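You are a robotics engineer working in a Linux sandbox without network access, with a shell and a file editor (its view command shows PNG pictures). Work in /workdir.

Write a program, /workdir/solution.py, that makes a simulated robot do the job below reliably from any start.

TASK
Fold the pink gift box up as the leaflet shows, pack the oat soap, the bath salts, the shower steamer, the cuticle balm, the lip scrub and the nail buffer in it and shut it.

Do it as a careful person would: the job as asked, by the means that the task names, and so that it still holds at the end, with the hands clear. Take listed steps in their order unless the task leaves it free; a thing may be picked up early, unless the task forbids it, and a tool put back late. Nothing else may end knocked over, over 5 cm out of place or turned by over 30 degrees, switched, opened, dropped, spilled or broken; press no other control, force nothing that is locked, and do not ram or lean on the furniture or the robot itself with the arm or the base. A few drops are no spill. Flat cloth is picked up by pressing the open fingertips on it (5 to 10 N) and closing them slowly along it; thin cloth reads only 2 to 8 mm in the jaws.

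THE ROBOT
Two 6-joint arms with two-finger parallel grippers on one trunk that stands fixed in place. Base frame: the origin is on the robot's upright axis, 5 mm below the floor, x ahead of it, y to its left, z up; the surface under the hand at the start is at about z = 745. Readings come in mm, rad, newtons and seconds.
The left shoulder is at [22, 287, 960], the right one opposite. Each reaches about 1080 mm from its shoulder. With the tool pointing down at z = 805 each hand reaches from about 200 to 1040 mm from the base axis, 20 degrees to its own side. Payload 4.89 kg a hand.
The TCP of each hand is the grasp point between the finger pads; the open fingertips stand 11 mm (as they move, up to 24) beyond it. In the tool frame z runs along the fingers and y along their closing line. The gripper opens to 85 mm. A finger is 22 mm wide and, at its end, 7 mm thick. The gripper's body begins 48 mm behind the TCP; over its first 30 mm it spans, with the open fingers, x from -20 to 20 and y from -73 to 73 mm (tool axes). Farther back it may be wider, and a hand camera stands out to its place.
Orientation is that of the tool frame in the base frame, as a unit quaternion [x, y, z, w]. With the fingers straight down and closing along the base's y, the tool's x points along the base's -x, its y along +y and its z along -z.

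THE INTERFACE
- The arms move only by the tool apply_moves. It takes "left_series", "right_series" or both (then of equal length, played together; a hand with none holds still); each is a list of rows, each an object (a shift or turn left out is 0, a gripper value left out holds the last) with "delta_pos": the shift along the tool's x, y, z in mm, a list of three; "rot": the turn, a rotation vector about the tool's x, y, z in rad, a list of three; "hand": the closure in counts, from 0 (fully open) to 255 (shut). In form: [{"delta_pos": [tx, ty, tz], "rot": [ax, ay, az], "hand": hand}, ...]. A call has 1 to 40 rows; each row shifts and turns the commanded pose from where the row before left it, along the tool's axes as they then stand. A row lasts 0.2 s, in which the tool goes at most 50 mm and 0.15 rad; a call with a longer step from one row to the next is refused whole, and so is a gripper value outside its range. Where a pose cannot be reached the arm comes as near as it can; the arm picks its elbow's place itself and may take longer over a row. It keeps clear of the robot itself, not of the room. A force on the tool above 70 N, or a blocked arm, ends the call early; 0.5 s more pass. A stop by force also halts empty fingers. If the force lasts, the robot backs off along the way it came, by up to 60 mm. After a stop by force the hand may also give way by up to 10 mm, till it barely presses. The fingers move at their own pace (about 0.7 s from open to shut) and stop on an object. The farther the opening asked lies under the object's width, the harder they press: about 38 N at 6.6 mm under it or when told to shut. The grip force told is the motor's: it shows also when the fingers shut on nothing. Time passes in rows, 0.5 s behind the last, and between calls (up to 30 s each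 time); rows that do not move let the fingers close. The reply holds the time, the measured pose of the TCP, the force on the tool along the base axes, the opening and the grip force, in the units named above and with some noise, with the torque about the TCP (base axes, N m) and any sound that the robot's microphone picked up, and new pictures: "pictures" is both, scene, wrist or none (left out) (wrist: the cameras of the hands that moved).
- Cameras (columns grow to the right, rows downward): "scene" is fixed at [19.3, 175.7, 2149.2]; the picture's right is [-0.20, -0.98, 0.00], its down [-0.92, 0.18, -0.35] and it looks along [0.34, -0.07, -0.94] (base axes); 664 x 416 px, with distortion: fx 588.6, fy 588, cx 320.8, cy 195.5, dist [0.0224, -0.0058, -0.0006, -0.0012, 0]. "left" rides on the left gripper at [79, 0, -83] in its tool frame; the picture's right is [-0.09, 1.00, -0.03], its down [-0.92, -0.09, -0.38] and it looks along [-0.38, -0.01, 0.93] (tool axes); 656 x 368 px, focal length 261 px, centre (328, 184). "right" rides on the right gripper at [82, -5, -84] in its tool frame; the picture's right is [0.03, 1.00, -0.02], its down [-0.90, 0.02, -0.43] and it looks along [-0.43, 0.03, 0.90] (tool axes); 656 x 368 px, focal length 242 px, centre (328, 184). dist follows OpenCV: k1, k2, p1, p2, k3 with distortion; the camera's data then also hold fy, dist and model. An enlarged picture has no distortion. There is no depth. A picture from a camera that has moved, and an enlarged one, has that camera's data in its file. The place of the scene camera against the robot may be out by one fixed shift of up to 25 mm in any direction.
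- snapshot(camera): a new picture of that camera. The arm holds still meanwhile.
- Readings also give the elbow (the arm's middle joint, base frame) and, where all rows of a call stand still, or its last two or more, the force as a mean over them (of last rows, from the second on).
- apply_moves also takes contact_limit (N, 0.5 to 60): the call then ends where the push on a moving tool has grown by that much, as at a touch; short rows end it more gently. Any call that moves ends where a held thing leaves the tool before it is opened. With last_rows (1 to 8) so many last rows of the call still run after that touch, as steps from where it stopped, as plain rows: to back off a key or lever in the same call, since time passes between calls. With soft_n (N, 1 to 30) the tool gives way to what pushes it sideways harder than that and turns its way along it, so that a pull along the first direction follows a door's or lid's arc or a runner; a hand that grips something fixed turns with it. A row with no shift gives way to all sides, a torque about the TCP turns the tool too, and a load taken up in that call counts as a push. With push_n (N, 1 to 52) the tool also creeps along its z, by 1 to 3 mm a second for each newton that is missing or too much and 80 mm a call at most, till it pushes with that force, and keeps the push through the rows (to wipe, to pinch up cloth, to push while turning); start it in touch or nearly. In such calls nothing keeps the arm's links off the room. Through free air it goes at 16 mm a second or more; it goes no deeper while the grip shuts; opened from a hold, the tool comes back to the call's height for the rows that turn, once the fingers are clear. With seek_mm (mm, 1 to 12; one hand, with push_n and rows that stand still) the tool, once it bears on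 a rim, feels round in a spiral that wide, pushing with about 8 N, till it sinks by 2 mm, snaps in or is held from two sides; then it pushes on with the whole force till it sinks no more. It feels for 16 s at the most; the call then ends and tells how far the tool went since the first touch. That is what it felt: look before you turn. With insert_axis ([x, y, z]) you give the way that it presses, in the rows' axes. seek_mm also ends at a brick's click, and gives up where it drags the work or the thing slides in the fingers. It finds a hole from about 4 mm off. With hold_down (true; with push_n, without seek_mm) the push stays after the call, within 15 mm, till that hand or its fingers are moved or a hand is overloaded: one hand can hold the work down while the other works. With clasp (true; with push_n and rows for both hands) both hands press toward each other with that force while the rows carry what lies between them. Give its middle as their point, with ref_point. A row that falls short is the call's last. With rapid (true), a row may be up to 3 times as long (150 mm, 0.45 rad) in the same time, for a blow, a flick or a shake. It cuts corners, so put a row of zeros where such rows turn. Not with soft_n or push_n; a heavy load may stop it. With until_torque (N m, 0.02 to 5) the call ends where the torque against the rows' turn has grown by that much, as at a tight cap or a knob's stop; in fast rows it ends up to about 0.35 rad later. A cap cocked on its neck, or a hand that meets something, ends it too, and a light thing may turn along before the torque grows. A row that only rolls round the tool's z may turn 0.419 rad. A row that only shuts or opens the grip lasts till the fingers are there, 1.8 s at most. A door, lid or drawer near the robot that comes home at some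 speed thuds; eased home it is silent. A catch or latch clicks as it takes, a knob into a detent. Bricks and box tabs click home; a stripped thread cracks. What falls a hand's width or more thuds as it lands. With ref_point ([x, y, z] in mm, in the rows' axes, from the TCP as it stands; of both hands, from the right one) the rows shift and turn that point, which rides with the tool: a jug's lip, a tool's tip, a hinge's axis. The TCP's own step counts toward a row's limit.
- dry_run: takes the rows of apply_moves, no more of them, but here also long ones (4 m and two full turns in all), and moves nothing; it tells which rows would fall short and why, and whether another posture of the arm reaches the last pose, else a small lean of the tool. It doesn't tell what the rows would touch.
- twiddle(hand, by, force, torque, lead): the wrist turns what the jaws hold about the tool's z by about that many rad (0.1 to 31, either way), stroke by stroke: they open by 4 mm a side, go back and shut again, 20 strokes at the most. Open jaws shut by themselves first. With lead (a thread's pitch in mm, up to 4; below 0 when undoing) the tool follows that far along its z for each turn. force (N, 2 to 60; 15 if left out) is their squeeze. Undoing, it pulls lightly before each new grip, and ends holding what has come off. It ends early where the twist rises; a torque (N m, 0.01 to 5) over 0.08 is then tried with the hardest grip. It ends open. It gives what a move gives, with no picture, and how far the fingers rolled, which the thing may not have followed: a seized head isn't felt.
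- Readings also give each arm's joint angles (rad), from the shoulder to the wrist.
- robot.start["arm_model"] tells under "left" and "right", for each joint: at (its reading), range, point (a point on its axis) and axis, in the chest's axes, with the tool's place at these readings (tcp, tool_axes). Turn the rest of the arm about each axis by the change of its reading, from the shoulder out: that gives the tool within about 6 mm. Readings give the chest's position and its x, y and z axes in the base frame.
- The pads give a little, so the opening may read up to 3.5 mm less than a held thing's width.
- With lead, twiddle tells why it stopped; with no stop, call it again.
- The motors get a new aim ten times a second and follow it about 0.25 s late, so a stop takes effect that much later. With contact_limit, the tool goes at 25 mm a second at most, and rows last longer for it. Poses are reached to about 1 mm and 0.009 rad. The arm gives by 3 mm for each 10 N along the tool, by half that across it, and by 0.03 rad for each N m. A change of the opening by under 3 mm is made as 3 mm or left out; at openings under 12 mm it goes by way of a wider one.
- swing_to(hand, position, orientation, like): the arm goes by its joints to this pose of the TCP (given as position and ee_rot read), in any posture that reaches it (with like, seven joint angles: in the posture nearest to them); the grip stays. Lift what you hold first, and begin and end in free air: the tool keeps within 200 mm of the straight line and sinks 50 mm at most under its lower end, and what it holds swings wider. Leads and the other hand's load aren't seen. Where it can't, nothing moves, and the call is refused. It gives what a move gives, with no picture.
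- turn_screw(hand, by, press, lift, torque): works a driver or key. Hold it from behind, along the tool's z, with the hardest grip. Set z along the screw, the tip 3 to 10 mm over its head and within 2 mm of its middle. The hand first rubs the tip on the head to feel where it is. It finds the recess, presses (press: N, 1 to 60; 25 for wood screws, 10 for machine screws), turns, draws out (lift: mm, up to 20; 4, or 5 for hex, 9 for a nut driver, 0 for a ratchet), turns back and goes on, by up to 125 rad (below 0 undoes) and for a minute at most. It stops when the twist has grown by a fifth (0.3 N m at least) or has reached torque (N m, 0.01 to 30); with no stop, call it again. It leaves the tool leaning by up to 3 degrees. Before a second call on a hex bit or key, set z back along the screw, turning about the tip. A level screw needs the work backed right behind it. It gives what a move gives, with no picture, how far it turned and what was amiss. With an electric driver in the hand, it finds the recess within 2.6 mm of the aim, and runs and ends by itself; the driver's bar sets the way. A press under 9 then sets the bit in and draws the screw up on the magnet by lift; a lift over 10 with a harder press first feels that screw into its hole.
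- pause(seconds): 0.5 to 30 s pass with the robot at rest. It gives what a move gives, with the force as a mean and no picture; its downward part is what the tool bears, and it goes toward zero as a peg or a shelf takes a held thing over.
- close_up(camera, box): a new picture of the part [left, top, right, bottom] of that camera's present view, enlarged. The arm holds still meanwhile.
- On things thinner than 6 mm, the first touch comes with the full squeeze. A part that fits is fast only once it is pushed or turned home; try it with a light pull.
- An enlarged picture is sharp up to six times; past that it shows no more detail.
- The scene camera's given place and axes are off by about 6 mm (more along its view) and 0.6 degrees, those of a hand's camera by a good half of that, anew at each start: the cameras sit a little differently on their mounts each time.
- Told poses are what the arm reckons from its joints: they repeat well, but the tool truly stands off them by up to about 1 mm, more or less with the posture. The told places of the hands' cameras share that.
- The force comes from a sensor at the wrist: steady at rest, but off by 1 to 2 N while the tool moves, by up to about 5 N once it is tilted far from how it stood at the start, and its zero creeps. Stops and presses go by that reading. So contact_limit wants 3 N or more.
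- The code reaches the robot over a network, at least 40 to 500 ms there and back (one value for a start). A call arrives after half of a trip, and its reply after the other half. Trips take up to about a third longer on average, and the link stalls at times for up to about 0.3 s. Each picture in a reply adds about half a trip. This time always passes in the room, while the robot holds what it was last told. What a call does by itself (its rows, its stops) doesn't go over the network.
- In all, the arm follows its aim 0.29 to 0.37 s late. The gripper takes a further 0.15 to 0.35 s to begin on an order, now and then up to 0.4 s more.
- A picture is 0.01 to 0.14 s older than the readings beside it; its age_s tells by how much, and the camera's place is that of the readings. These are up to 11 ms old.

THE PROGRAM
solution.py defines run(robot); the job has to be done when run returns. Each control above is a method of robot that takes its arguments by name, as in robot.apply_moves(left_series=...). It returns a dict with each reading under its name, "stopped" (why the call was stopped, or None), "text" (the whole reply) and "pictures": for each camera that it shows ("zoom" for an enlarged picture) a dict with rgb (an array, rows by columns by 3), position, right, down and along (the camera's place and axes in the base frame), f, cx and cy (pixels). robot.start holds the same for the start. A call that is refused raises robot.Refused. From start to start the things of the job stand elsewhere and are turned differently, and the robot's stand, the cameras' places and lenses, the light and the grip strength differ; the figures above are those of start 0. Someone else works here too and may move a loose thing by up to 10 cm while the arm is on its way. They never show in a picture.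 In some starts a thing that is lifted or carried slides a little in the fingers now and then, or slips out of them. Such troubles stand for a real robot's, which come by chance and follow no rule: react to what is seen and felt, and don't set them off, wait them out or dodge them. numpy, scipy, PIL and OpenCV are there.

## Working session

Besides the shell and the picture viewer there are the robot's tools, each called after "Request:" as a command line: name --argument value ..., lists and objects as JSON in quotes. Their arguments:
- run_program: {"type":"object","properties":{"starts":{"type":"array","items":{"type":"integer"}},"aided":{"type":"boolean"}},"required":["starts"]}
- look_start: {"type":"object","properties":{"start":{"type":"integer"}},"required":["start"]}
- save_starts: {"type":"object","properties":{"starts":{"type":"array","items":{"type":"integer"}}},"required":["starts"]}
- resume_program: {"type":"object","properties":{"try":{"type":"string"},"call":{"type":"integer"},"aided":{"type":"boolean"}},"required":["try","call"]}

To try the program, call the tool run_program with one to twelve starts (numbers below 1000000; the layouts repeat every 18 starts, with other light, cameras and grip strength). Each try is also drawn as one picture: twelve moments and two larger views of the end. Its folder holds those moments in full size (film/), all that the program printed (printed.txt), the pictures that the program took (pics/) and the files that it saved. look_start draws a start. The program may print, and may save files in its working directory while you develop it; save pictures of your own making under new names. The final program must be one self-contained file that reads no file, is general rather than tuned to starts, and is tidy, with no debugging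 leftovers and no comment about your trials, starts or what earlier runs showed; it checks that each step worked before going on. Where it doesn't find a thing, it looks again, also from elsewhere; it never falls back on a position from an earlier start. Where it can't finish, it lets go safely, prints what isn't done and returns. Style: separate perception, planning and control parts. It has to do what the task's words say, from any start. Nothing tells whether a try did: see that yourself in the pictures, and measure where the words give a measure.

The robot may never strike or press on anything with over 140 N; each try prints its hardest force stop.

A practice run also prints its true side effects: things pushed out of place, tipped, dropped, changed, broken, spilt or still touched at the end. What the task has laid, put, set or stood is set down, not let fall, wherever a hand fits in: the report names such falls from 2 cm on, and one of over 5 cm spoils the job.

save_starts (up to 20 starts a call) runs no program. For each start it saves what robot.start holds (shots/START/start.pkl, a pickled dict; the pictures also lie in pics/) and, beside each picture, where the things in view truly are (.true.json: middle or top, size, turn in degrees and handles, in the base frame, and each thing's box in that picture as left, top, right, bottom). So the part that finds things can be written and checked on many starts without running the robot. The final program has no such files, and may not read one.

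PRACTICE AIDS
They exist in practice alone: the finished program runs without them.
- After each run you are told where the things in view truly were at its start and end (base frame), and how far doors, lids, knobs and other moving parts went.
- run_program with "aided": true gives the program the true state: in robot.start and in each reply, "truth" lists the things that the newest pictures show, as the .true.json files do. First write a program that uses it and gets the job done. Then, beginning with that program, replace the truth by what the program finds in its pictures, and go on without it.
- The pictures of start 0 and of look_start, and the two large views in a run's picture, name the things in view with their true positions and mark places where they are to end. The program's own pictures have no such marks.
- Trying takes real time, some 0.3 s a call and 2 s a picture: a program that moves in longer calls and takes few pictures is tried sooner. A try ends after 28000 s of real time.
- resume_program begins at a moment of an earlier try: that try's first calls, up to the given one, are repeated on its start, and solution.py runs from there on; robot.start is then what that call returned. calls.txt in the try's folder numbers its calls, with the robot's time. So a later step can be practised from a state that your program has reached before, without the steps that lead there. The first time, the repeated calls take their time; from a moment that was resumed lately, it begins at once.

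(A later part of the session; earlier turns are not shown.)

```bash
cd /workdir && cat src/d_planning.py
```

```text
# ======================================================== planning: reach and room

SHOULDERS = {"left": vec(60, 420, 960), "right": vec(60, -420, 960)}
RESTS = {"left": vec(500, 480, 430), "right": vec(430, -300, 360)}
UPPER_ARM, FOREARM, WRIST_ASIDE, WRIST_AHEAD, HAND_LENGTH = 425.0, 392.0, 134.0, 100.0, 242.0
LIMB = 50.0             # an arm's radius
CAMERA = (80, 0, -83)
AMPLE = 20.0            # more room than this is no better

# A hand in its own frame: fingers, knuckles, links, body, camera, bracket, plug and wrist.
BLOCKS = np.array([[(-11, -16, -21), (11, 16, 24)], [(-20, -40, -45), (20, 40, -21)],
                   [(-20, -66, -78), (20, 66, -45)], [(-40, -40, -170), (40, 40, -70)],
                   [(70, -18, -117), (105, 18, -83)], [(30, -8, -135), (80, 8, -105)],
                   [(-56, -25, -120), (-30, 25, -80)], [(-50, -50, -310), (50, 50, -170)]], float)


def _block_points(step):
    points = []
    for low, high in BLOCKS:
        grid = np.array(list(itertools.product(*[np.linspace(a, b, 2 + int((b - a) / step))
                                                 for a, b in zip(low, high)])))
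        points.append(grid[((grid == low) | (grid == high)).sum(axis=1) >= 2])
    return np.vstack(points)


HAND_EDGES, HAND_CORNERS = _block_points(18), _block_points(np.inf)


def stack(poses):
    return np.array([pose.p for pose in poses]), np.array([pose.R for pose in poses])


class Arm:
    """An arm's shape, and its slack to the limits of its joints, at many poses at once."""

    def __init__(self, hand, p, R):
        self.p, self.R = p, R
        side, up = np.sign(SHOULDERS[hand][1]), vec(0, 0, 1)
        wrist = p - HAND_LENGTH * R[..., 2] - SHOULDERS[hand]
        radius = np.maximum(np.linalg.norm(wrist[..., :2], axis=-1), WRIST_ASIDE)
        heading = bearing(wrist) + side * np.degrees(np.arcsin(WRIST_ASIDE / radius))
        ahead = np.stack([cos(heading), sin(heading), 0 * heading], axis=-1)
        outboard = side * np.cross(up, ahead)
        link = side * np.cross(R[..., 2], outboard)
        link /= np.linalg.norm(link, axis=-1, keepdims=True)
        bend = wrist - WRIST_AHEAD * link
        end = bend + WRIST_ASIDE * outboard
        span = np.linalg.norm(end, axis=-1, keepdims=True)
        rise = np.arcsin(end[..., 2:] / span) + np.arccos(
            np.clip((UPPER_ARM ** 2 + span ** 2 - FOREARM ** 2) / (2 * UPPER_ARM * span), -1, 1))
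        elbow = UPPER_ARM * (ahead * np.cos(rise) + up * np.sin(rise))
        roll = np.degrees(np.arccos(np.clip(-np.sum(link * R[..., 0], axis=-1), -1, 1)))
        self.yaw = heading + wrap(bearing(-R[..., 0]) - heading)
        self.slack = np.minimum(np.minimum(span[..., 0] - 150, 812 - span[..., 0]), 5 * (171 - roll))
        self.balls = SHOULDERS[hand] + np.stack(
            [wrist, bend, (bend + end) / 2, end + 30 * outboard]
            + [end + (elbow - end) * share for share in np.linspace(0, 1, 6)]
            + [elbow * share - WRIST_ASIDE * outboard for share in (0, 0.3, 0.6, 1)], axis=-2)

    def points(self, local):
        return self.p[..., None, :] + local @ np.swapaxes(self.R, -1, -2)

    def distance(self, points, gap=0):
        """From the hand, opened so far, to the nearest of the points."""
        q = (points - self.p[..., None, :]) @ self.R
        half = np.diff(BLOCKS, axis=1)[:, 0] / 2
        half[:3, 1] += gap * vec(0.5, 0.3, 0.08)
        outside = np.maximum(abs(q[..., None, :] - BLOCKS.mean(axis=1)) - half, 0)
        return np.sqrt(np.einsum("...i,...i", outside, outside).min(axis=(-1, -2)))

    def clearance(self, other):
        """The least distance between this arm, at any of its poses, and the other at its one."""
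        limbs = np.linalg.norm(self.balls[..., None, :] - other.balls, axis=-1).min() - 2 * LIMB
        return min(limbs, *(min(a.distance(b.points(HAND_EDGES)).min(), a.distance(b.balls[..., 1:, :]).min() - LIMB)
                            for a, b in ((self, other), (other, self))))


class Room(NamedTuple):
    """The bounds of the work: the table's level, near edge and left end, the leaflet and the things."""
    level: float
    near: float
    far: float
    left: float
    things: np.ndarray = np.empty((0, 3))

    @classmethod
    def around(cls, box):
        _, (far, left, _) = box.bounds()
        return cls(box["z"], box["x"] - 120, far, left)

    def margin(self, arm):
        """How far the arm keeps from its own limits, the wall, the leaflet, its stand and the table."""
        def free(points, radius):
            x, y, height = points[..., 0], points[..., 1], points[..., 2] - self.level
            wall = self.left + 230 - y
            leaflet = np.maximum(self.far + 25 + 0.3 * height - x, height - 300)
            stand = np.maximum(x - 160, height - 70)
            return np.minimum(wall, np.minimum(leaflet, stand)).min(axis=-1) - radius

        table = arm.balls[..., 2].min(axis=-1) - self.level - LIMB - 20
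        return np.min([arm.slack, table, free(arm.balls, LIMB), free(arm.points(HAND_CORNERS), 0)], axis=0)

    def spacing(self, box):
        """How far the box keeps from the table's edges, the leaflet and the things' board."""
        _, (far, left, _) = box.bounds()
        spine = box.point([(0, -HALF_Y, 0), (0, LID_END, 0)])[:, 0].min()
        board = [a + (b - a) * share for a, b in itertools.combinations_with_replacement(self.things, 2)
                 for share in (0, 0.33, 0.67)]
        low, high = box.but({"x": 0, "y": 0, "yaw": 0}).bounds()
        local = box.local(np.reshape(board, (-1, 3)))
        apart = np.linalg.norm((local - np.clip(local, low, high))[:, :2], axis=1).min(initial=np.inf)
        return vec(self.far - far, self.left - left, spine - self.near - 50, apart - 80)

    def rest(self, hand):
        return Pose(RESTS[hand] + (0, 0, self.level), DOWN)


def viewpoint(room, hand, target, height, yaw=0):
    """A pose in which the hand's camera looks at the target, from as nearly above as the arm can."""
    slants = [(0, 0), *itertools.product(range(0, 360, 45), (8, 16, 24, 32))]
    poses = [tool(target + lean(*slant)[:, 2] * height, lean(*slant) @ rz(yaw) @ ry(12), CAMERA) for slant in slants]
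    margins = np.minimum(room.margin(Arm(hand, *stack(poses))), AMPLE)
    return poses[np.argmax(margins - [0.5 * angle for _, angle in slants])]


def waypoints(starts, paths, step, swing):
    """The paths of one or both hands, cut into common rows of at most that step and swing."""
    tracks = {hand: [starts[hand]] for hand in paths}
    for goals in zip(*paths.values()):
        legs = [(track, track[-1], goal, Rotation.from_matrix(track[-1].R.T @ goal.R).as_rotvec(degrees=True))
                for track, goal in zip(tracks.values(), goals)]
        count = 1 + int(max(max(np.linalg.norm(goal.p - start.p) / step, np.linalg.norm(by) / swing)
                            for _, start, goal, by in legs))
        for track, start, goal, by in legs:
            track += [Pose(start.p + (goal.p - start.p) * share, start.R @ turn(by, share), goal.gap)
                      for share in np.arange(1, count + 1) / count]
    return {hand: track[1:] for hand, track in tracks.items()}


def route(room, hand, start, goal, level, other):
    """A way up, across over that level and down, and how far it keeps from the other arm's pose."""
    def lifted(pose, z):
        return pose.raised(max(0, z - Arm(hand, pose.p, pose.R).points(HAND_CORNERS)[:, 2].min())).opened(None)

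    def along(poses):
        return Arm(hand, *stack(waypoints({hand: poses[0]}, {hand: poses[1:]}, 30, 6)[hand]))

    upright = rz(Arm(hand, *stack([start, goal])).yaw.mean()) @ DOWN
    obstacle, options = Arm(OTHER[hand], other.p, other.R), []
    for aside, extra in itertools.product((0, 120), (0, 80, 200)):
        first, last = lifted(start, level + extra), lifted(goal, level + extra)
        middle = (first.p + last.p) / 2 + (0, aside * np.sign(SHOULDERS[hand][1]), 0)
        for between in [[]] + [[Pose(middle, R)] for R in (upright, first.R, last.R)]:
            path = [first, *between, last.opened(goal.gap), goal]
            clearance = along([start] + path).clearance(obstacle)
            lack = min(clearance - AMPLE, 0) + min(room.margin(along(path[:-1])).min(), 0)
            if lack == 0:
                return path, clearance
            options.append((lack - 0.1 * len(options), path, clearance))
    return max(options, key=lambda option: option[0])[1:]


# ====================================================== planning: hands and places

class Way(NamedTuple):
    """A motion by one hand, which may be rolled half a turn, and what speaks against it."""
    hand: str
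    motion: object
    flipped: bool = False
    cost: float = 0.0

    def pose(self, local):
        return local._replace(R=local.R @ rz(180)) if self.flipped else local

    def poses(self):
        return [self.pose(pose) for pose in self.motion.poses()]


class Hold(NamedTuple):
    """A pose in which the other hand presses on the box meanwhile."""
    pose: Pose
    force: float
    cost: float = 0.0


class Task(NamedTuple):
    """The ways to do a step, the holds for it, and the folds that the box passes through."""
    ways: list
    holds: list = []
    passes: list = []


def either_roll(hand, motion, cost=0):
    ways = [Way(hand, motion, flipped) for flipped in (False, True)]
    return [way._replace(cost=cost + np.mean([abs(bearing(-pose.R[:, 0])) for pose in way.poses()]) / 45)
            for way in ways]


def presses(ys, xs=(0, -35, 35)):
    """Holds with the shut fingertips on the card, leaning any way with the camera aside or above."""
    holds = []
    for x, y, toward, tilt, camera in itertools.product(xs, ys, range(0, 360, 45), (20, 35), (0, 90, -90)):
        rotation = lean(toward, tilt) @ rz(toward + camera)
        corner = -np.sign(np.round((rotation @ DOWN)[2, :2], 2)) * (FINGER, 7)
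        holds.append(Hold(tool((x, y, CARD), rotation, (*corner, TIP), 0), 32,
                          abs(x) / 20 + abs(y - ys[0]) / 60 + abs(wrap(toward + camera)) / 60))
    return holds


FLOOR_HOLDS, LID_HOLDS = presses((0, -35, 35, -65, 65)), presses((172, 215, 255, 290), (0, -35, 35, -65, 65))
FRONT_HOLDS = presses((-165,), (-70, 70))
RIM_HOLDS = [hold._replace(pose=hold.pose.shifted((x, 0, 0)), cost=hold.cost + abs(x) / 30) for x in (0, -55, 55)
             for hold in [Hold(tool((0, 2.5 - HALF_Y, RIM), rz(yaw), gap=0), 12, abs(yaw - 90) / 45)
                          for yaw in (90, 0, -90)] + [Hold(Shut.guide(20), 12, 5)]]


def folding(name, end, **others):
    return [{name: angle, **others} for angle in np.linspace(60, end, 5)]


def wall_task(side):
    outward = vec(SIDES[side], 0, 0)
    ways = [way for hand, y, cost in (("left", 45, 0), ("right", -45, 3))
            for way in either_roll(hand, Flap(outward * HALF_X + (0, y, 0), outward, HEIGHT, OVERFOLD), cost)]
    return Task(ways, FLOOR_HOLDS, folding(f"{side} wall", OVERFOLD))


def ear_task(side, end, start=SPLAY):
    nearer, holds = ("right", FLOOR_HOLDS + FRONT_HOLDS) if end == "front" else ("left", RIM_HOLDS)
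    fork = Fork(SIDES[side], ENDS[end], start)
    return Task(either_roll(nearer, fork) + either_roll(OTHER[nearer], fork, 8), holds,
                folding(f"{side} {end} ear", OVERFOLD))


def front_task(start=0):
    return Task([way for sx in (-1, 1) for way in either_roll("right", FrontLift(vec(sx, 0, 0), 96 - start), 3 + 3 * sx)],
                FLOOR_HOLDS, [{}])


def pinch_task(sides, ys):
    return Task([way for hand in HANDS for side in sides for y in ys for way in either_roll(hand, Pinch(SIDES[side], y))])


def roll_task():
    return Task(either_roll("right", Roll()), FLOOR_HOLDS, [{"front wall": 90, "wall top": 90}])


def tip_task():
    return Task([Way(hand, Pinch(sx, -20, 50, 88), cost=2 + 2 * sx + 4 * (hand == "left"))
                 for hand in HANDS for sx in (-1, 1)])


LID_FLAT = {"back wall": 0, "floor": 18}        # pressing the lid down rocks the tray up


def wing_task(side):
    outward = vec(SIDES[side], 0, 0)
    ways = [way for hand, y, cost in (("left", 272, 0), ("left", 215, 3), ("right", 215, 8))
            for way in either_roll(hand, Flap(outward * LID_X + (0, y, 0), outward, FLAP, OVERFOLD), cost)]
    return Task(ways, LID_HOLDS, folding(f"{side} wing", OVERFOLD, **LID_FLAT))


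def tuck_task(end=136):
    return Task(either_roll("left", Flap(vec(0, LID_END, 0), vec(0, 1, 0), FLAP, end)), LID_HOLDS,
                folding("tuck flap", end, **LID_FLAT))


def pack_task():
    return Task([way for tilt in (0, 12, 24) for way in either_roll("right", Carry(tilt), tilt / 4)])


def shut_task(start=0):
    return Task([Way("left", Shut(start))], [Hold(Shut.guide(20), 0)])


def comfort(room, hand, poses, boxes):
    """The arm's margin in each of these poses (columns) for each place of the box (rows)."""
    p, R = stack(poses)
    arm = Arm(hand, np.array([box.point(p) for box in boxes]), np.array([box.axes @ R for box in boxes]))
    return np.minimum(room.margin(arm), AMPLE)


class Plan(NamedTuple):
    way: Way
    hold: Optional[Hold]
    margin: float


def plan_task(room, box, task):
    """The way, and the hold for it, that leave the most room at the least cost."""
    margins = [comfort(room, way.hand, way.poses(), [box]).min() for way in task.ways]
    if not task.holds:
        return max((Plan(way, None, margin) for way, margin in zip(task.ways, margins)),
                   key=lambda plan: plan.margin - plan.way.cost)
    holding = {hand: comfort(room, OTHER[hand], [hold.pose for hold in task.holds], [box])[0] for hand in HANDS}
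    options = [(min(margin, holding[way.hand][i]), way, hold)
               for way, margin in zip(task.ways, margins) for i, hold in enumerate(task.holds)]
    card = np.vstack([box.but(change).edges()[0] for change in task.passes] + [box.origin + 1e4])
    best, best_score = None, -np.inf
    for margin, way, hold in sorted(options, key=lambda option: option[1].cost + option[2].cost - option[0]):
        cost = way.cost + hold.cost
        if margin - cost <= best_score:
            break
        holder = Arm(OTHER[way.hand], *box.pose(hold.pose)[:2])
        margin = min(margin, 4 * (holder.distance(card[card[:, 2] > box["z"] + hold.pose.point()[2] + 3]) - 6))
        if margin - cost > best_score:
            worker = Arm(way.hand, *stack([box.pose(pose) for pose in way.poses()]))
            margin = min(margin, 2 * (worker.clearance(holder) - 11))
        if margin - cost > best_score:
            best, best_score = Plan(way, hold, margin), margin - cost
    return best


def plan_place(room, box, tasks):
    """Where to slide the box so that the arms reach best, above all for the first of the tasks."""
    allowed = np.minimum(room.spacing(box), 0) - 1
    shifts = itertools.product(range(-140, 201, 20), range(-160, 121, 40), range(-24, 25, 8))
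    places = [box.but({"x": box["x"] + x, "y": box["y"] + y, "yaw": box["yaw"] + by}) for x, y, by in shifts]
    places = [place for place in places if (room.spacing(place) >= allowed).all()]
    scores = -vec(*[np.linalg.norm(place.origin - box.origin) / 60 + abs(place["yaw"] - box["yaw"]) / 18
                    + 2 * (place != box) for place in places])

    def reach(task):
        """How well each way of the task (rows) suits each place (columns), as if the arms could not meet."""
        holds = [hold.pose for hold in task.holds[::1 + len(task.holds) // 32]]
        holding = {hand: comfort(room, OTHER[hand], holds, places).max(axis=1) if holds else AMPLE for hand in HANDS}
        return np.array([np.minimum(comfort(room, way.hand, way.poses(), places).min(axis=1), holding[way.hand])
                         - way.cost for way in task.ways])

    first, *later = tasks
    scores += sum(reach(task).max(axis=0) for task in later) / 3
    hopes, yaws = scores + reach(first), vec(*[place["yaw"] for place in places])
    options = [(row[i], way, i) for way, row in zip(first.ways, hopes)
               for i in {places.index(box), *(np.argmax(row - 1e4 * (yaws != yaw)) for yaw in set(yaws))}]
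    best, best_score = box, -np.inf
    for hope, way, i in sorted(options, key=lambda option: -option[0]):
        if hope <= best_score:
            break
        score = scores[i] + plan_task(room, places[i], first._replace(ways=[way])).margin - way.cost
        if score > best_score:
            best, best_score = places[i], score
    return best


class Transfer(NamedTuple):
    """The poses in which a thing is picked up and set down, and the room for the fingers round it."""
    pick: Pose
    put: Pose
    free: float
    score: float


def next_slot(packed, thing):
    """The place for a thing in its row of the tray, next to the packed ones, given by their rims."""
    y = next(y for y, names in ROWS.items() if thing.name in names)
    end = min([ROW_END] + [rim[:, 0].min() - 4 for rim in packed if abs(rim[:, 1] - y).min() < 28])
    return vec(end - thing.kind.length * (1 + thing.scale) / 4, y, CARD)


def in_tray(box, thing):
    return bool((abs(box.local(thing.top)[:2]) < (HALF_X, HALF_Y)).all())


def clear_of_flaps(rim):
    """Whether a thing in the tray leaves room for the lid's wings and tuck flap."""
    return abs(rim[:, 0]).max() < ROW_END + 7 and rim[:, 1].min() > 18 - HALF_Y


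def plan_transfer(room, box, thing, others, packed):
    """The grip across a thing that clears its neighbours and reaches its slot in the tray."""
    kind, gap, slot = thing.kind, thing.kind.width * thing.scale + 16, next_slot(packed, thing)
    period = 15 if kind.round else 90 if kind.width == kind.length else 180
    foot = vec(*thing.top[:2], room.level + (CARD if in_tray(box, thing) else BOARD))
    card = box.edges()[0]
    walls = np.vstack([card[card[:, 2] > box["z"] + 20], foot + 1e4])
    neighbours = np.vstack([other.rim()[0] for other in others] + [box.point(rim) for rim in packed] + [walls[::2]])
    options = []
    for way in pack_task().ways:
        put = box.pose(way.pose(way.motion.at(slot, 0, gap - 8)))
        putting = Arm("right", put.p, put.R)
        margin = min(room.margin(putting), AMPLE) + min(putting.distance(walls), 5) - way.cost
        picks = [way.pose(way.motion.at(foot, thing.yaw + by, gap)) for by in range(0, 360, period)]
        picking = Arm("right", *stack(picks))
        free = np.minimum(picking.distance(neighbours, gap - 20), 14)
        scores = np.minimum(room.margin(picking), AMPLE) + 2 * free - abs(picking.yaw - putting.yaw) / 45
        best = np.argmax(scores)
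        options.append(Transfer(picks[best], put, free[best], scores[best] + margin))
    return max(options, key=lambda transfer: transfer.score)
```

```bash
cd /workdir && cat src/f_job.py
```

```text
# ============================================================================= job

TRIES = 4
BASE = Box.flat(0, 0, 0, 0)                 # for a hand that works in the base frame
CARRYING = RIM + GRIP_HEIGHT + 14           # the fingertips' height while they carry a thing


class Bench:
    """The arms at the table, and what is known of the box and of the things round it."""

    def __init__(self, robot):
        self.arms = Arms(robot)
        self.mounts = {hand: np.zeros(6) for hand in HANDS}
        self.box = Box.flat(550.0, 200.0, 742.0, 0.0)
        self.room = Room.around(self.box)
        self.things = {}                    # those still to be packed
        self.packed = []                    # the rims of the others, in the box's frame
        self.grip = None                    # the pose in which the last thing was taken
        self.busy = set()

    def travel(self, hand, goal, height=None):
        """Take a hand over everything, or at that height, to a pose; the other hand makes way if it is free."""
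        level = self.room.level + height if height else max(self.box.bounds()[1][2], self.room.level + RIM) + 25
        other = OTHER[hand]
        for last_try in (False, False, True):
            path, clearance = route(self.room, hand, self.arms.aim[hand], goal, level, self.arms.aim[other])
            if clearance < AMPLE and not self.busy:
                self.busy = {hand}
                self.park(other)
                self.busy = set()
                path, clearance = route(self.room, hand, self.arms.aim[hand], goal, level, self.arms.aim[other])
            if clearance <= 0:
                raise Setback(f"the {hand} hand has no free way")
            try:
                return self.arms.move({hand: path}, rest=1)
            except Setback:
                if last_try:
                    raise

    def park(self, hand):
        if np.linalg.norm(self.arms.aim[hand].p - self.room.rest(hand).p) > 20:
            self.travel(hand, self.room.rest(hand))

    def hands_up(self):
        """Let go, and lift the hands off the box, the higher one first."""
        self.busy = set()
        for hand in sorted(HANDS, key=lambda name: -self.arms.aim[name].p[2]):
            aim = self.arms.aim[hand]
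            lacking = self.room.level + RIM + 15 - aim.point()[2]
            if lacking > 10:
                self.arms.move({hand: [aim.raised(lacking)]}, step=20)

    def view(self, hand):
        return View(hand, self.arms.picture(hand), self.mounts[hand], self.box)

    def look(self, hand, target, height, yaw=0):
        self.travel(hand, viewpoint(self.room, hand, target, height, yaw))
        return self.view(hand)

    def find_blank(self):
        level = self.room.level
        self.arms.move({hand: [aim.raised(max(0, level + 370 - aim.p[2])).opened(0)]
                        for hand, aim in self.arms.aim.items()})
        self.arms.move({hand: [self.room.rest(hand)] for hand in HANDS})
        for x, y in ((550, 200), (400, 200), (720, 200), (550, 0), (550, 400)):
            view = self.look("left", vec(x, y, level), 500)
            box = search_box(view, Box.flat(x, y, level, 0), 350, range(-60, 61, 3))
            fit = fit_outline([view], box, {"x": 30, "y": 30, "z": 10, "yaw": 5})
            if fit.good:
                self.box, self.room = fit.box, Room.around(fit.box)
                return view
        raise Failure("the blank is not in sight")

    def survey(self):
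        """Find the blank and the things, feel the table's level and learn how the cameras sit."""
        first = self.find_blank()
        self.perform(Task([Way(hand, Probe()) for hand in HANDS]), self.feel_level)
        for _ in range(TRIES):
            middle = self.box.point((0, 60, 0))
            views = [self.look("left", middle, 360, yaw) for yaw in (-80, 0, 80)]
            views += [self.look("right", self.box.point((-30, -60, 0)), 360, yaw) for yaw in (90, 0, -50)]
            box = search_box(views[1], self.box, 130, range(-30, 31, 2))
            fit = fit_outline(views, box, {"x": 30, "y": 30, "yaw": 5}, self.mounts)
            if fit.good and fit.share > 0.85:
                break
        else:
            raise Failure("the views of the blank do not agree")
        self.box, self.mounts = fit.box, fit.mounts
        self.room = Room.around(self.box)._replace(far=free_depth([first] + views, self.box))
        self.look_for(list(KINDS))

    def feel_level(self, hand, probe):
        self.box["z"] += hand.touch(probe.at(0), 14) - CARD
        self.room = Room.around(self.box)

    def look_for(self, names):
        """Find these things, which lie beside the box or have fallen into it, from one place after another."""
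        found = {}
        self.park("left")
        for shift in ((0, 0), (-90, 0), None, (90, 0), (0, 180), (0, -180)):
            known = [thing.top for thing in (found or self.things).values()] or [self.box.origin - (0, 350, 0)]
            target = vec(*np.mean(known, axis=0)[:2] + shift, self.room.level) if shift else self.box.origin
            views = [self.look("right", target + aside, 380, yaw)
                     for aside, yaw in (((70, 0, 0), 90), ((0, -70, 0), 0))]
            for name, thing in find_things(views, list(KINDS), target, self.room.level + BOARD, 240).items():
                if name in names:
                    found[name] = max(thing, found.get(name, thing), key=lambda t: t.score)
            if len(found) == len(names):
                self.things = found
                self.room = self.room._replace(things=np.array([thing.top for thing in found.values()]))
                return
        raise Failure(f"not in sight: {', '.join(sorted({*names} - {*found}))}")

    def sight(self, thing, radius=25):
        """The thing as the right hand's camera shows it now, if it is near the expected place."""
        level = thing.top[2] - thing.kind.height
        return find_things([self.view("right")], [thing.name], thing.top, level, radius, 0.4).get(thing.name)

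    def inspect(self, y=0, **sought):
        """Look at the box from above its spine, to renew its place and folds; `sought` folds may lie in a range."""
        for aside, height, yaw in ((0, 320, 0), (0, 380, -60), (-60, 440, 40)):
            target = self.box.point((aside, y, 0))
            self.park("right")
            view = self.look("left", target, height, self.box["yaw"] + yaw)
            fit = locate(view, self.box, sought)
            if fit.good:
                moved, self.box = np.linalg.norm(fit.box.origin - self.box.origin), fit.box
                if moved < 30:
                    return
        raise Failure("the box is not to be made out")

    def confirm(self, hand, strict=False):
        """Make sure, from where that hand is, that the box has not been moved, or else only a little."""
        rocked = self.box["floor"] > 0
        fit = fit_outline([self.view(hand)], self.box, {"x": 6, "y": 6, "yaw": 1.5, "floor": 5 if rocked else 0.1})
        shifted = fit.good and np.linalg.norm(fit.box.origin - self.box.origin) > 6
        if fit.share < 0.4 or (strict and shifted):
            raise Setback("the box is not where it was")
        if shifted or (fit.good and rocked):
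            self.box = fit.box

    def perform(self, task, work, check=False):
        """Have one hand hold the box down, if the task asks for it, and the other do the work."""
        way, hold, margin = plan_task(self.room, self.box, task)
        if margin < -AMPLE:
            raise Failure("the hands have no room")
        try:
            holder = OTHER[way.hand]
            if hold:
                self.travel(holder, self.box.pose(hold.pose.raised(RIM + 15 + 3 * self.box["back wall"])))
                self.busy.add(holder)
                if hold.force:
                    self.hold_down(Hand(self.arms, self.box, Way(holder, None)), hold)
            else:
                self.park(holder)
            self.travel(way.hand, self.box.pose(way.poses()[0]))
            self.busy.add(way.hand)
            if check:
                self.confirm(way.hand)
            work(Hand(self.arms, self.box, way), way.motion)
        except Setback:
            self.arms.move({way.hand: [self.arms.aim[way.hand].opened(20)]}, rest=2)
            raise
        finally:
            self.hands_up()

    def hold_down(self, hand, hold):
        height = hand.touch(hold.pose, 3)
        if height > 5:
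            raise Setback("the holding hand did not come down on flat card")
        hand.press(hold.pose.raised(height), hold.force)
        if hold.pose.point()[1] > HALF_Y:
            self.box = self.box.but(LID_FLAT)


class Job(Bench):
    """The steps of the job; each one looks at its result and tries again if need be."""

    def attempt(self, task, work):
        """Do a task once, sliding the box first if it is out of reach; tells whether all went as planned."""
        try:
            if plan_task(self.room, self.box, task).margin < 0:
                self.make_room([task])
            self.perform(task, work, check=True)
            return True
        except Setback as setback:
            print(f"setback: {setback}")
            return False

    def make_room(self, tasks):
        standing = [side for side in SIDES if self.box[f"{side} wall"] > 75]
        place = plan_place(self.room, self.box, tasks) if standing else self.box
        if place == self.box:
            return
        ways = [way._replace(cost=way.cost - comfort(self.room, way.hand, way.poses(), [place]).min())
                for way in pinch_task(standing, (0, -45, 45)).ways]
        try:
            self.perform(Task(ways), partial(pinch_wall, place=place), check=True)
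            self.box = place
        except Setback as setback:
            print(f"setback: {setback}")
        self.inspect()

    def fold(self, name, wanted, plan, y=0, along=()):
        """Fold a panel till it rests between the wanted angles; `plan` gives the task and the work for a try."""
        for _ in range(TRIES):
            before = self.box
            done = self.attempt(*plan(self.box[name]))
            self.box = self.box.but({key: before[key] for key in LID_FLAT})
            if done:
                self.box = self.box.but({name: np.mean(wanted), **dict(along)})
            self.inspect(y, **{name: (-40 if "ear" in name else 0, wanted[1])})
            if wanted[0] <= self.box[name] <= wanted[1]:
                return
        raise Failure(f"the {name} rests at {self.box[name]:.0f} degrees")

    def fold_sides(self):
        first = max(SIDES, key=lambda side: plan_task(self.room, self.box, wall_task(side)).margin)
        second, = {*SIDES} - {first}
        for side in (first, second):
            self.fold(f"{side} wall", (86, 100),
                      lambda start: (wall_task(side), partial(fold_flap, start=start, dwell=18)),
                      along={f"{side} {end} ear": SPLAY for end in ENDS})
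            if side == first:
                self.make_room([wall_task(second), front_task(), roll_task()]
                               + [ear_task(*ear) for ear in itertools.product(SIDES, ENDS)])

    def fold_ears(self, end):
        for side in ("far", "near"):
            self.fold(f"{side} {end} ear", (60, 120), lambda start: (ear_task(side, end, start), turn_ear), 70 * ENDS[end])

    def square_sides(self):
        for side in SIDES:
            self.fold(f"{side} wall", (87, 92.5), lambda start: (pinch_task([side], [-50]), pinch_wall))

    def fold_front(self):
        self.fold("front wall", (29, 55), lambda start: (front_task(start), lift_edge))
        for _ in range(TRIES):
            self.square_sides()
            self.attempt(roll_task(), roll_front)
            if self.arms.clicks:
                self.box = self.box.but(LATCHED)
                self.inspect()
                return
            self.inspect(-60, **{"front wall": (20, 90), "wall top": (0, 90), "inner wall": (0, 90)})
        raise Failure("the inner wall did not click home")

    def fold_back(self):
        self.make_room([tip_task(), wing_task("near"), wing_task("far"), tuck_task(), pack_task(), shut_task()])
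        self.fold("back wall", (10, 34), lambda start: (tip_task(), pinch_wall), 200)

    def fold_lid_flaps(self):
        for side in ("far", "near"):
            self.fold(f"{side} wing", (87, 101),
                      lambda start: (wing_task(side), partial(fold_flap, start=start, dwell=12)), 220)
        self.fold("tuck flap", (60, 82), lambda start: (tuck_task(), partial(fold_flap, start=start, dwell=2 * (start > 8))), 220)

    def transfer(self, name):
        others = [thing for thing in self.things.values() if thing.name != name]
        return plan_transfer(self.room, self.box, self.things[name], others, self.packed)

    def pack_thing(self, name):
        """Take a thing to its slot, looking at it before the grip, in the grip and where it is set down."""
        hand, pick = Hand(self.arms, BASE, Way("right", None)), self.transfer(name).pick
        self.travel("right", pick.shifted(-75 * pick.R[:, 2]), CARRYING)
        thing = self.sight(self.things[name])
        if not thing:
            raise Setback("it is not where it was")
        self.things[name] = thing
        pick, put, *_ = self.transfer(name)
        self.grip = take_hold(hand, pick, thing.kind.width)
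        if np.linalg.norm((self.sight(thing, 45) or thing).top - thing.top) > 11:
            hand.move(self.grip, rest=2)
            raise Setback("it was gripped by its end")
        hand.move(self.grip.raised(45).opened(0), step=12)
        if not self.arms.holds("right"):
            raise Setback("it slipped out")
        self.travel("right", put.raised(CARRYING - GRIP_HEIGHT).opened(0), CARRYING)
        self.confirm("right", strict=True)
        put_down(hand, put, -self.box.axes[:, 0])
        meant = thing._replace(top=self.box.point(next_slot(self.packed, thing) + (0, 0, thing.kind.height)))
        self.things[name] = self.sight(meant) or meant
        if self.things[name] is meant:
            raise Setback("it is not where it was put")

    def put_back(self):
        if self.arms.holds("right"):
            self.travel("right", self.grip.raised(45).opened(0), CARRYING)
            put_down(Hand(self.arms, BASE, Way("right", None)), self.grip, np.zeros(3))

    def tick_off(self):
        """Count as packed what lies well in the tray: in its slot, in nothing's way or out of the fingers' reach."""
        for name, thing in list(self.things.items()):
            rim = self.box.local(thing.rim()[0])
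            astray = np.linalg.norm((rim.mean(axis=0) - next_slot(self.packed, thing))[:2])
            if in_tray(self.box, thing) and (clear_of_flaps(rim) and (astray < 12 or len(self.things) == 1)
                                             or self.transfer(name).free == 0):
                self.packed.append(rim)
                del self.things[name]

    def pack(self):
        self.look_for(list(KINDS))
        for _ in range(len(KINDS) + 2 * TRIES):
            name = max(self.things, key=lambda n: (in_tray(self.box, self.things[n]), self.transfer(n).score))
            try:
                self.pack_thing(name)
            except Setback as setback:
                print(f"setback with the {name}: {setback}")
                self.put_back()
                self.hands_up()
                self.inspect()
                self.look_for(list(self.things))
            self.tick_off()
            if not self.things:
                return
        raise Failure(f"not packed: {', '.join(self.things)}")

    def shut(self):
        self.inspect(60)
        for _ in range(TRIES):
            if self.attempt(shut_task(self.box["lid"]), shut_lid):
                self.box = self.box.but({"back wall": 90, "lid": 90, "tuck flap": 90})
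            self.inspect(200, **{"back wall": (10, 90), "lid": (0, 90), "tuck flap": (0, 90)})
            if self.box["back wall"] + self.box["lid"] > 174:
                return
        raise Failure("the lid springs open")

    def steps(self):
        return [("find the blank and the things", self.survey),
                ("fold the side walls up", self.fold_sides),
                ("turn the front ears in", partial(self.fold_ears, "front")),
                ("fold the front wall over the ears", self.fold_front),
                ("turn the back ears in", partial(self.fold_ears, "back")),
                ("fold the back wall", self.fold_back),
                ("fold the lid's wings and tuck flap", self.fold_lid_flaps),
                ("pack the things", self.pack),
                ("shut the lid", self.shut)]

    def withdraw(self):
        self.put_back()
        self.hands_up()
        for hand in HANDS:
            self.park(hand)


def run(robot):
    job = Job(robot)
    steps = job.steps()
    try:
        while steps:
            steps[0][1]()
            print(f"done: {steps.pop(0)[0]}")
    except (Failure, robot.Refused) as reason:
        print(f"not done, because {reason}: {'; '.join(name for name, _ in steps)}")
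    try:
        job.withdraw()
    except (Failure, robot.Refused) as reason:
        print(f"the hands stay where they are, because {reason}")
```

```bash
cd /workdir && cat src/e_control.py
```

```text
# ========================================================================= control

GIVE = vec(0.15, 0.15, 0.3)         # how far the arm gives for each newton, along the tool's axes
MOST_ROWS = 40
STANDOFF = 6.0                      # a fingertip comes down so far from where it starts to feel for an edge
HOVER = 0.25                        # and keeps so far over the table's height as felt through the card


class Setback(Failure):
    """A motion did not go as planned; it is worth looking and trying again."""


def nearest_on_line(start, goal, point):
    way = goal.p - start.p
    return Pose(start.p + way * ((point - start.p) @ way) / max(way @ way, 1e-9), goal.R)


class Arms:
    """Both arms, with the poses that they were last told to keep."""

    def __init__(self, robot):
        self.robot, self.reading = robot, robot.start
        self.aim = {hand: self.pose(hand) for hand in HANDS}
        self.asked_gap = dict.fromkeys(HANDS, OPEN)
        self.clicks = 0

    def pose(self, hand):
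        return Pose(vec(*self.reading[f"{hand}_position"]),
                    Rotation.from_quat(self.reading[f"{hand}_ee_rot"]).as_matrix())

    def force(self, hand):
        return vec(*self.reading[f"{hand}_ft_force"])

    def gap(self, hand):
        return self.reading[f"{hand}_finger_gap"]

    def holds(self, hand):
        return self.asked_gap[hand] == 0 and self.gap(hand) > 12

    def picture(self, hand):
        return self.robot.snapshot(camera=hand)["pictures"][hand]

    def wait(self, seconds):
        self.reading = self.robot.pause(seconds=seconds)

    def move(self, paths, step=45, swing=8.4, rest=0, limit=None):
        """Follow the paths and rest some rows. With a limit, tell whether such a push ended the move."""
        tracks = {hand: track + track[-1:] * rest for hand, track in waypoints(self.aim, paths, step, swing).items()}
        hitches = 0
        while any(tracks.values()):
            starts = dict(self.aim)
            stopped = self._send({hand: track[:MOST_ROWS] for hand, track in tracks.items()}, limit)
            done = MOST_ROWS
            if stopped:
                self._take_up_again(tracks)
                harmless = "held thing" in stopped or any(f"({hand} hand)" in stopped for hand in {*HANDS} - {*tracks})
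                if limit and "as was asked" in stopped:
                    for hand, track in tracks.items():
                        self.aim[hand] = nearest_on_line(starts[hand], track[-1], self.aim[hand].p)
                    return True
                hitches += 1
                if not harmless or hitches > 4:
                    raise Setback(stopped)
                row = re.search(r"row (\d+)", stopped)
                done = int(row[1]) - 1 if row else min(MOST_ROWS, *map(len, tracks.values())) - 1
            tracks = {hand: track[done:] for hand, track in tracks.items()}
        self._check_arrival(paths)
        return False

    def _check_arrival(self, hands):
        """A row out of reach leaves the arm keeping another pose than it was told."""
        def astray(hand):
            offsets = [self.pose(hand).point(at) - self.aim[hand].point(at) for at in ((0, 0, 0), CAMERA)]
            return np.linalg.norm(offsets, axis=1).max() > 4 + 0.7 * np.linalg.norm(self.force(hand))

        if any(map(astray, hands)):
            self.wait(0.5)
        short = {hand: self.pose(hand) for hand in hands if astray(hand)}
        if short:
            self.aim.update(short)
            raise Setback("an arm fell short of its goal")

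    def _send(self, tracks, limit):
        arguments = {"contact_limit": limit} if limit else {}
        for hand, track in tracks.items():
            arguments[f"{hand}_series"] = [self._row(hand, pose) for pose in track]
        self.reading = self.robot.apply_moves(**arguments)
        self.clicks += self.reading["text"].count("click")
        return self.reading["stopped"]

    def _row(self, hand, pose):
        aim, row = self.aim[hand], {}
        shift, by = (pose.p - aim.p) @ aim.R, Rotation.from_matrix(aim.R.T @ pose.R).as_rotvec()
        if max(*abs(shift), *abs(by)) > 1e-6:
            row.update(delta_pos=shift.tolist(), rot=by.tolist())
        if pose.gap not in (None, aim.gap):
            row["hand"], self.asked_gap[hand] = round(255 * (1 - pose.gap / OPEN)), pose.gap
        self.aim[hand] = pose if "hand" in row else pose.opened(aim.gap)
        return row

    def _take_up_again(self, moved):
        """A stop makes both arms keep their measured poses, so a hand that pressed has to press anew."""
        before, self.aim = self.aim, {hand: self.pose(hand) for hand in HANDS}
        for hand in HANDS:
            if hand not in moved and np.linalg.norm(before[hand].p - self.aim[hand].p) > 2:
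                self.move({hand: [before[hand]]}, step=3)


class Hand:
    """One hand at work on the box, with poses and forces in the box's frame."""

    def __init__(self, arms, box, way):
        self.arms, self.box, self.way, self.name = arms, box, way, way.hand
        self.zero = arms.force(self.name)

    def in_base(self, pose):
        return self.box.pose(self.way.pose(pose))

    def move(self, *poses, **how):
        return self.arms.move({self.name: [self.in_base(pose) for pose in poses]}, **how)

    def ease(self, *poses):
        """Go slowly where nothing should be in the way."""
        if self.move(*poses, limit=7):
            raise Setback(f"the {self.name} hand met something")

    def force(self):
        return (self.arms.force(self.name) - self.zero) @ self.box.axes

    def beyond(self, pose):
        """From that pose to where the hand is."""
        return self.box.local(self.arms.pose(self.name).p) - pose.p

    def touch(self, pose, spare):
        """Feel for a surface, slowly within `spare` of the pose's height; gives how far over that it lies."""
        if not (self.move(pose.raised(spare), limit=7) or self.move(pose.raised(-spare - 4), step=1.8, limit=4)):
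            raise Setback(f"the {self.name} hand felt nothing under it")
        return self.beyond(pose)[2]

    def press(self, pose, force):
        """From a pose in touch, press straight down with that force."""
        for gain in (1, 1.5, 1.5):
            excess = self.force() - (0, 0, force)
            if np.linalg.norm(excess) < 0.2 * force:
                break
            pose = pose.shifted(pose.R @ (gain * GIVE * (excess @ pose.R)))
            self.move(pose, step=3)


def feel_card(hand, motion):
    """The table's height, felt through the card: close to the shoulder the arm judders on the bare table."""
    flat = motion.on_edge(36, 0, CARD)
    hand.move(flat.raised(12), flat.raised(3), step=25)
    for depth in range(1, 5):
        hand.move(flat.raised(-depth), step=1)
        if hand.force()[2] > 3.5:
            height = hand.beyond(flat)[2]
            hand.move(flat.raised(12))
            return height
    raise Setback("the card does not lie on the table")


def push_edge(hand, motion, push, hover):
    """Bring the fingertip, hovering at that height, against the card's edge till it pushes hard enough to lift it."""
    z, touches, down = hover + 1.4, 0, 0
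    hand.move(motion.on_edge(push - STANDOFF, 0, z), motion.on_edge(push - 2, 0, z), step=2)
    while push < 10 and touches < 6:
        excess = hand.beyond(motion.on_edge(push, 0, hover))[2]
        z += 0.35 * (down - 0.5) if down > 1.5 else -0.7 * excess
        hand.move(motion.on_edge(push, 0, z), step=2.4)
        ahead, down = hand.force() @ motion.outward, hand.force()[2]
        if ahead > motion.force - 1.2:
            return push, z
        touches += ahead > 4
        push += np.clip((motion.force - ahead) / 3, 0.7, 2)
    return (push, z) if touches == 6 else None


def follow_edge(hand, motion, push, z):
    """Carry the edge along its arc at an even push; tells whether it is still on the finger."""
    for start, end in zip(motion.stages, motion.stages[1:]):
        outward = motion.on_edge(0, start, 0).p - motion.on_edge(1, start, 0).p
        more = np.clip((motion.force - hand.force() @ outward) / 4, -1.5, 1.5) if start else 0
        shares = np.linspace(0, 1, 2 + int((end - start) / 6))[1:]
        hand.move(*[motion.on_edge(push + more * s, start + (end - start) * s, z) for s in shares],
                  step=2.4 + start / 20)
        push += more
        carried = np.linalg.norm(hand.force()) > 2.5 and hand.force() @ outward > 1.5
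        if not carried:
            break
    else:
        hand.arms.wait(motion.dwell)
    hand.move(motion.on_edge(push - 15, end, z))
    return carried


def lift_edge(hand, motion):
    """Lift a flat panel by its edge; gives how far that edge lay from where it was expected."""
    hand.move(motion.on_edge(-9, 0, 14), rest=2)
    hand.zero = hand.arms.force(hand.name)
    start, hover = -5.0, feel_card(hand, motion) + HOVER
    for _ in range(8):
        hand.move(motion.on_edge(start - STANDOFF - 2, 0, 12), motion.on_edge(start - STANDOFF, 0, hover + 3), step=25)
        pushing = push_edge(hand, motion, start, hover)
        if pushing:
            offset = hand.beyond(motion.on_edge(0, 0, 0))
            if follow_edge(hand, motion, *pushing):
                return motion.outward * (offset @ motion.outward) + (0, 0, max(offset[2], -1))
            start = -2 - offset @ motion.outward
        else:
            start, hover = max(start - 4, -12), hover - 0.15
    raise Setback("the card's edge kept slipping off the finger")


def fold_flap(hand, flap, start, dwell):
    if start < 8:
        flap = flap._replace(hinge=flap.hinge + lift_edge(hand, flap))
    hand.move(flap.on_edge(-12, 0, 12), flap.on_edge(-9, 0, 4), step=25)
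    hand.move(*flap.folding(), rest=2)
    if dwell:
        hand.arms.wait(dwell)
    hand.move(*flap.leaving())


def turn_ear(hand, fork):
    hand.ease(fork.at(fork.start, 50))
    hand.move(fork.at(fork.start, 5), rest=1)
    hand.move(*fork.turning(fork.start, OVERFOLD))
    hand.arms.wait(14)
    hand.move(*fork.turning(OVERFOLD, 90))
    hand.move(fork.at(90, 20), fork.at(90, 20).raised(55))


def pinch_wall(hand, pinch, place=None):
    """Take a side wall, which sets it upright; tip the tray or slide the box by it, and let go."""
    hand.ease(pinch.at(36))
    hand.move(pinch.at(8), rest=1)
    hand.move(pinch.at(0), rest=3)
    if pinch.tipping:
        hand.move(*pinch.tipped(), rest=5)
        hand.move(*pinch.tipped()[::-1])
    if place:
        hand.box = place
        hand.move(pinch.at(0), step=15, swing=3)
    hand.move(pinch.at(36), rest=1)
    hand.move(pinch.at(36).raised(65))


def roll_front(hand, roll):
    hand.move(*roll.raising(), step=15)
    for leg in roll.rolling():
        hand.move(*leg, step=6, swing=4.6, rest=1)
        if np.linalg.norm(hand.force()) > 28:
            raise Setback("the front wall jammed")
    hand.move(roll.leaving(15), rest=3)
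    hand.move(roll.leaving(80))
    latch_front(hand, roll)


def latch_front(hand, roll):
    """Press on the wall's top, harder each time, till both tabs of the inner wall have clicked home."""
    hand.move(roll.latching().raised(22), rest=3)
    resting = roll.latching().raised(hand.touch(roll.latching(), 3))
    for force in (12, 25, 45):
        hand.press(resting, force)
        hand.move(resting)
        if hand.arms.clicks >= 2:
            break
    hand.move(roll.latching().raised(30))


def take_hold(hand, pick, width):
    """Feel the ground on both sides of a thing and grip it; gives the pose that it was gripped in."""
    hand.move(pick.raised(60), pick.raised(35))
    ground = hand.touch(pick.raised(FINGER * abs(pick.R[2, 0]) - GRIP_HEIGHT), 6)
    if ground > 6:
        raise Setback("a finger came down on something")
    grip = pick.raised(ground)
    hand.move(grip, step=5)
    hand.move(grip.opened(0), rest=2)
    if abs(hand.arms.gap(hand.name) / width - 1) > 0.25:
        hand.move(grip, rest=2)
        raise Setback("the grip was amiss")
    return grip


def put_down(hand, put, back):
    """Lower the held thing a little way back from its place, move it there just over the ground and let go."""
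    for distance in (6, 16, 26):
        entry = put.shifted(distance * back).opened(0)
        hand.move(entry.raised(35), step=15)
        if not hand.arms.holds(hand.name):
            raise Setback("the thing slipped out")
        ground = hand.touch(entry, 5)
        if ground < 14:
            hand.move(entry.raised(ground + 1.5), put.raised(ground + 1).opened(0), step=4)
            hand.move(put.raised(ground + 1).opened(hand.arms.gap(hand.name) + 10), rest=2)
            hand.move(put.raised(70).opened(None), step=20)
            return
        hand.move(entry.raised(35), step=15)
    raise Setback("the thing came down on something")


def shut_lid(hand, shut):
    guide = Hand(hand.arms, hand.box, Way(OTHER[hand.name], shut))
    rim = guide.touch(shut.guide(30), 3)
    guide.move(shut.guide(30, 2.8).raised(rim), step=2)
    hand.move(*shut.raising(), step=25)
    hand.move(shut.raising()[-1], *shut.swinging(), step=15)
    for angle, tilt in shut.tucking():
        hand.arms.move({hand.name: [hand.in_base(shut.on_lid(angle))],
                        guide.name: [guide.in_base(shut.guide(tilt, 2.8).raised(rim))]}, swing=4.6)
    guide.move(shut.guide(26).shifted((0, -3, 3)), shut.guide(26).shifted((0, -50, 30)))
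    for angle in (83, 88, 90):
        hand.move(shut.on_lid(angle), step=4)
        if np.linalg.norm(hand.force()) > 12:
            break
    hand.arms.wait(12)
    hand.move(shut.on_lid(90).raised(60), step=15)
```

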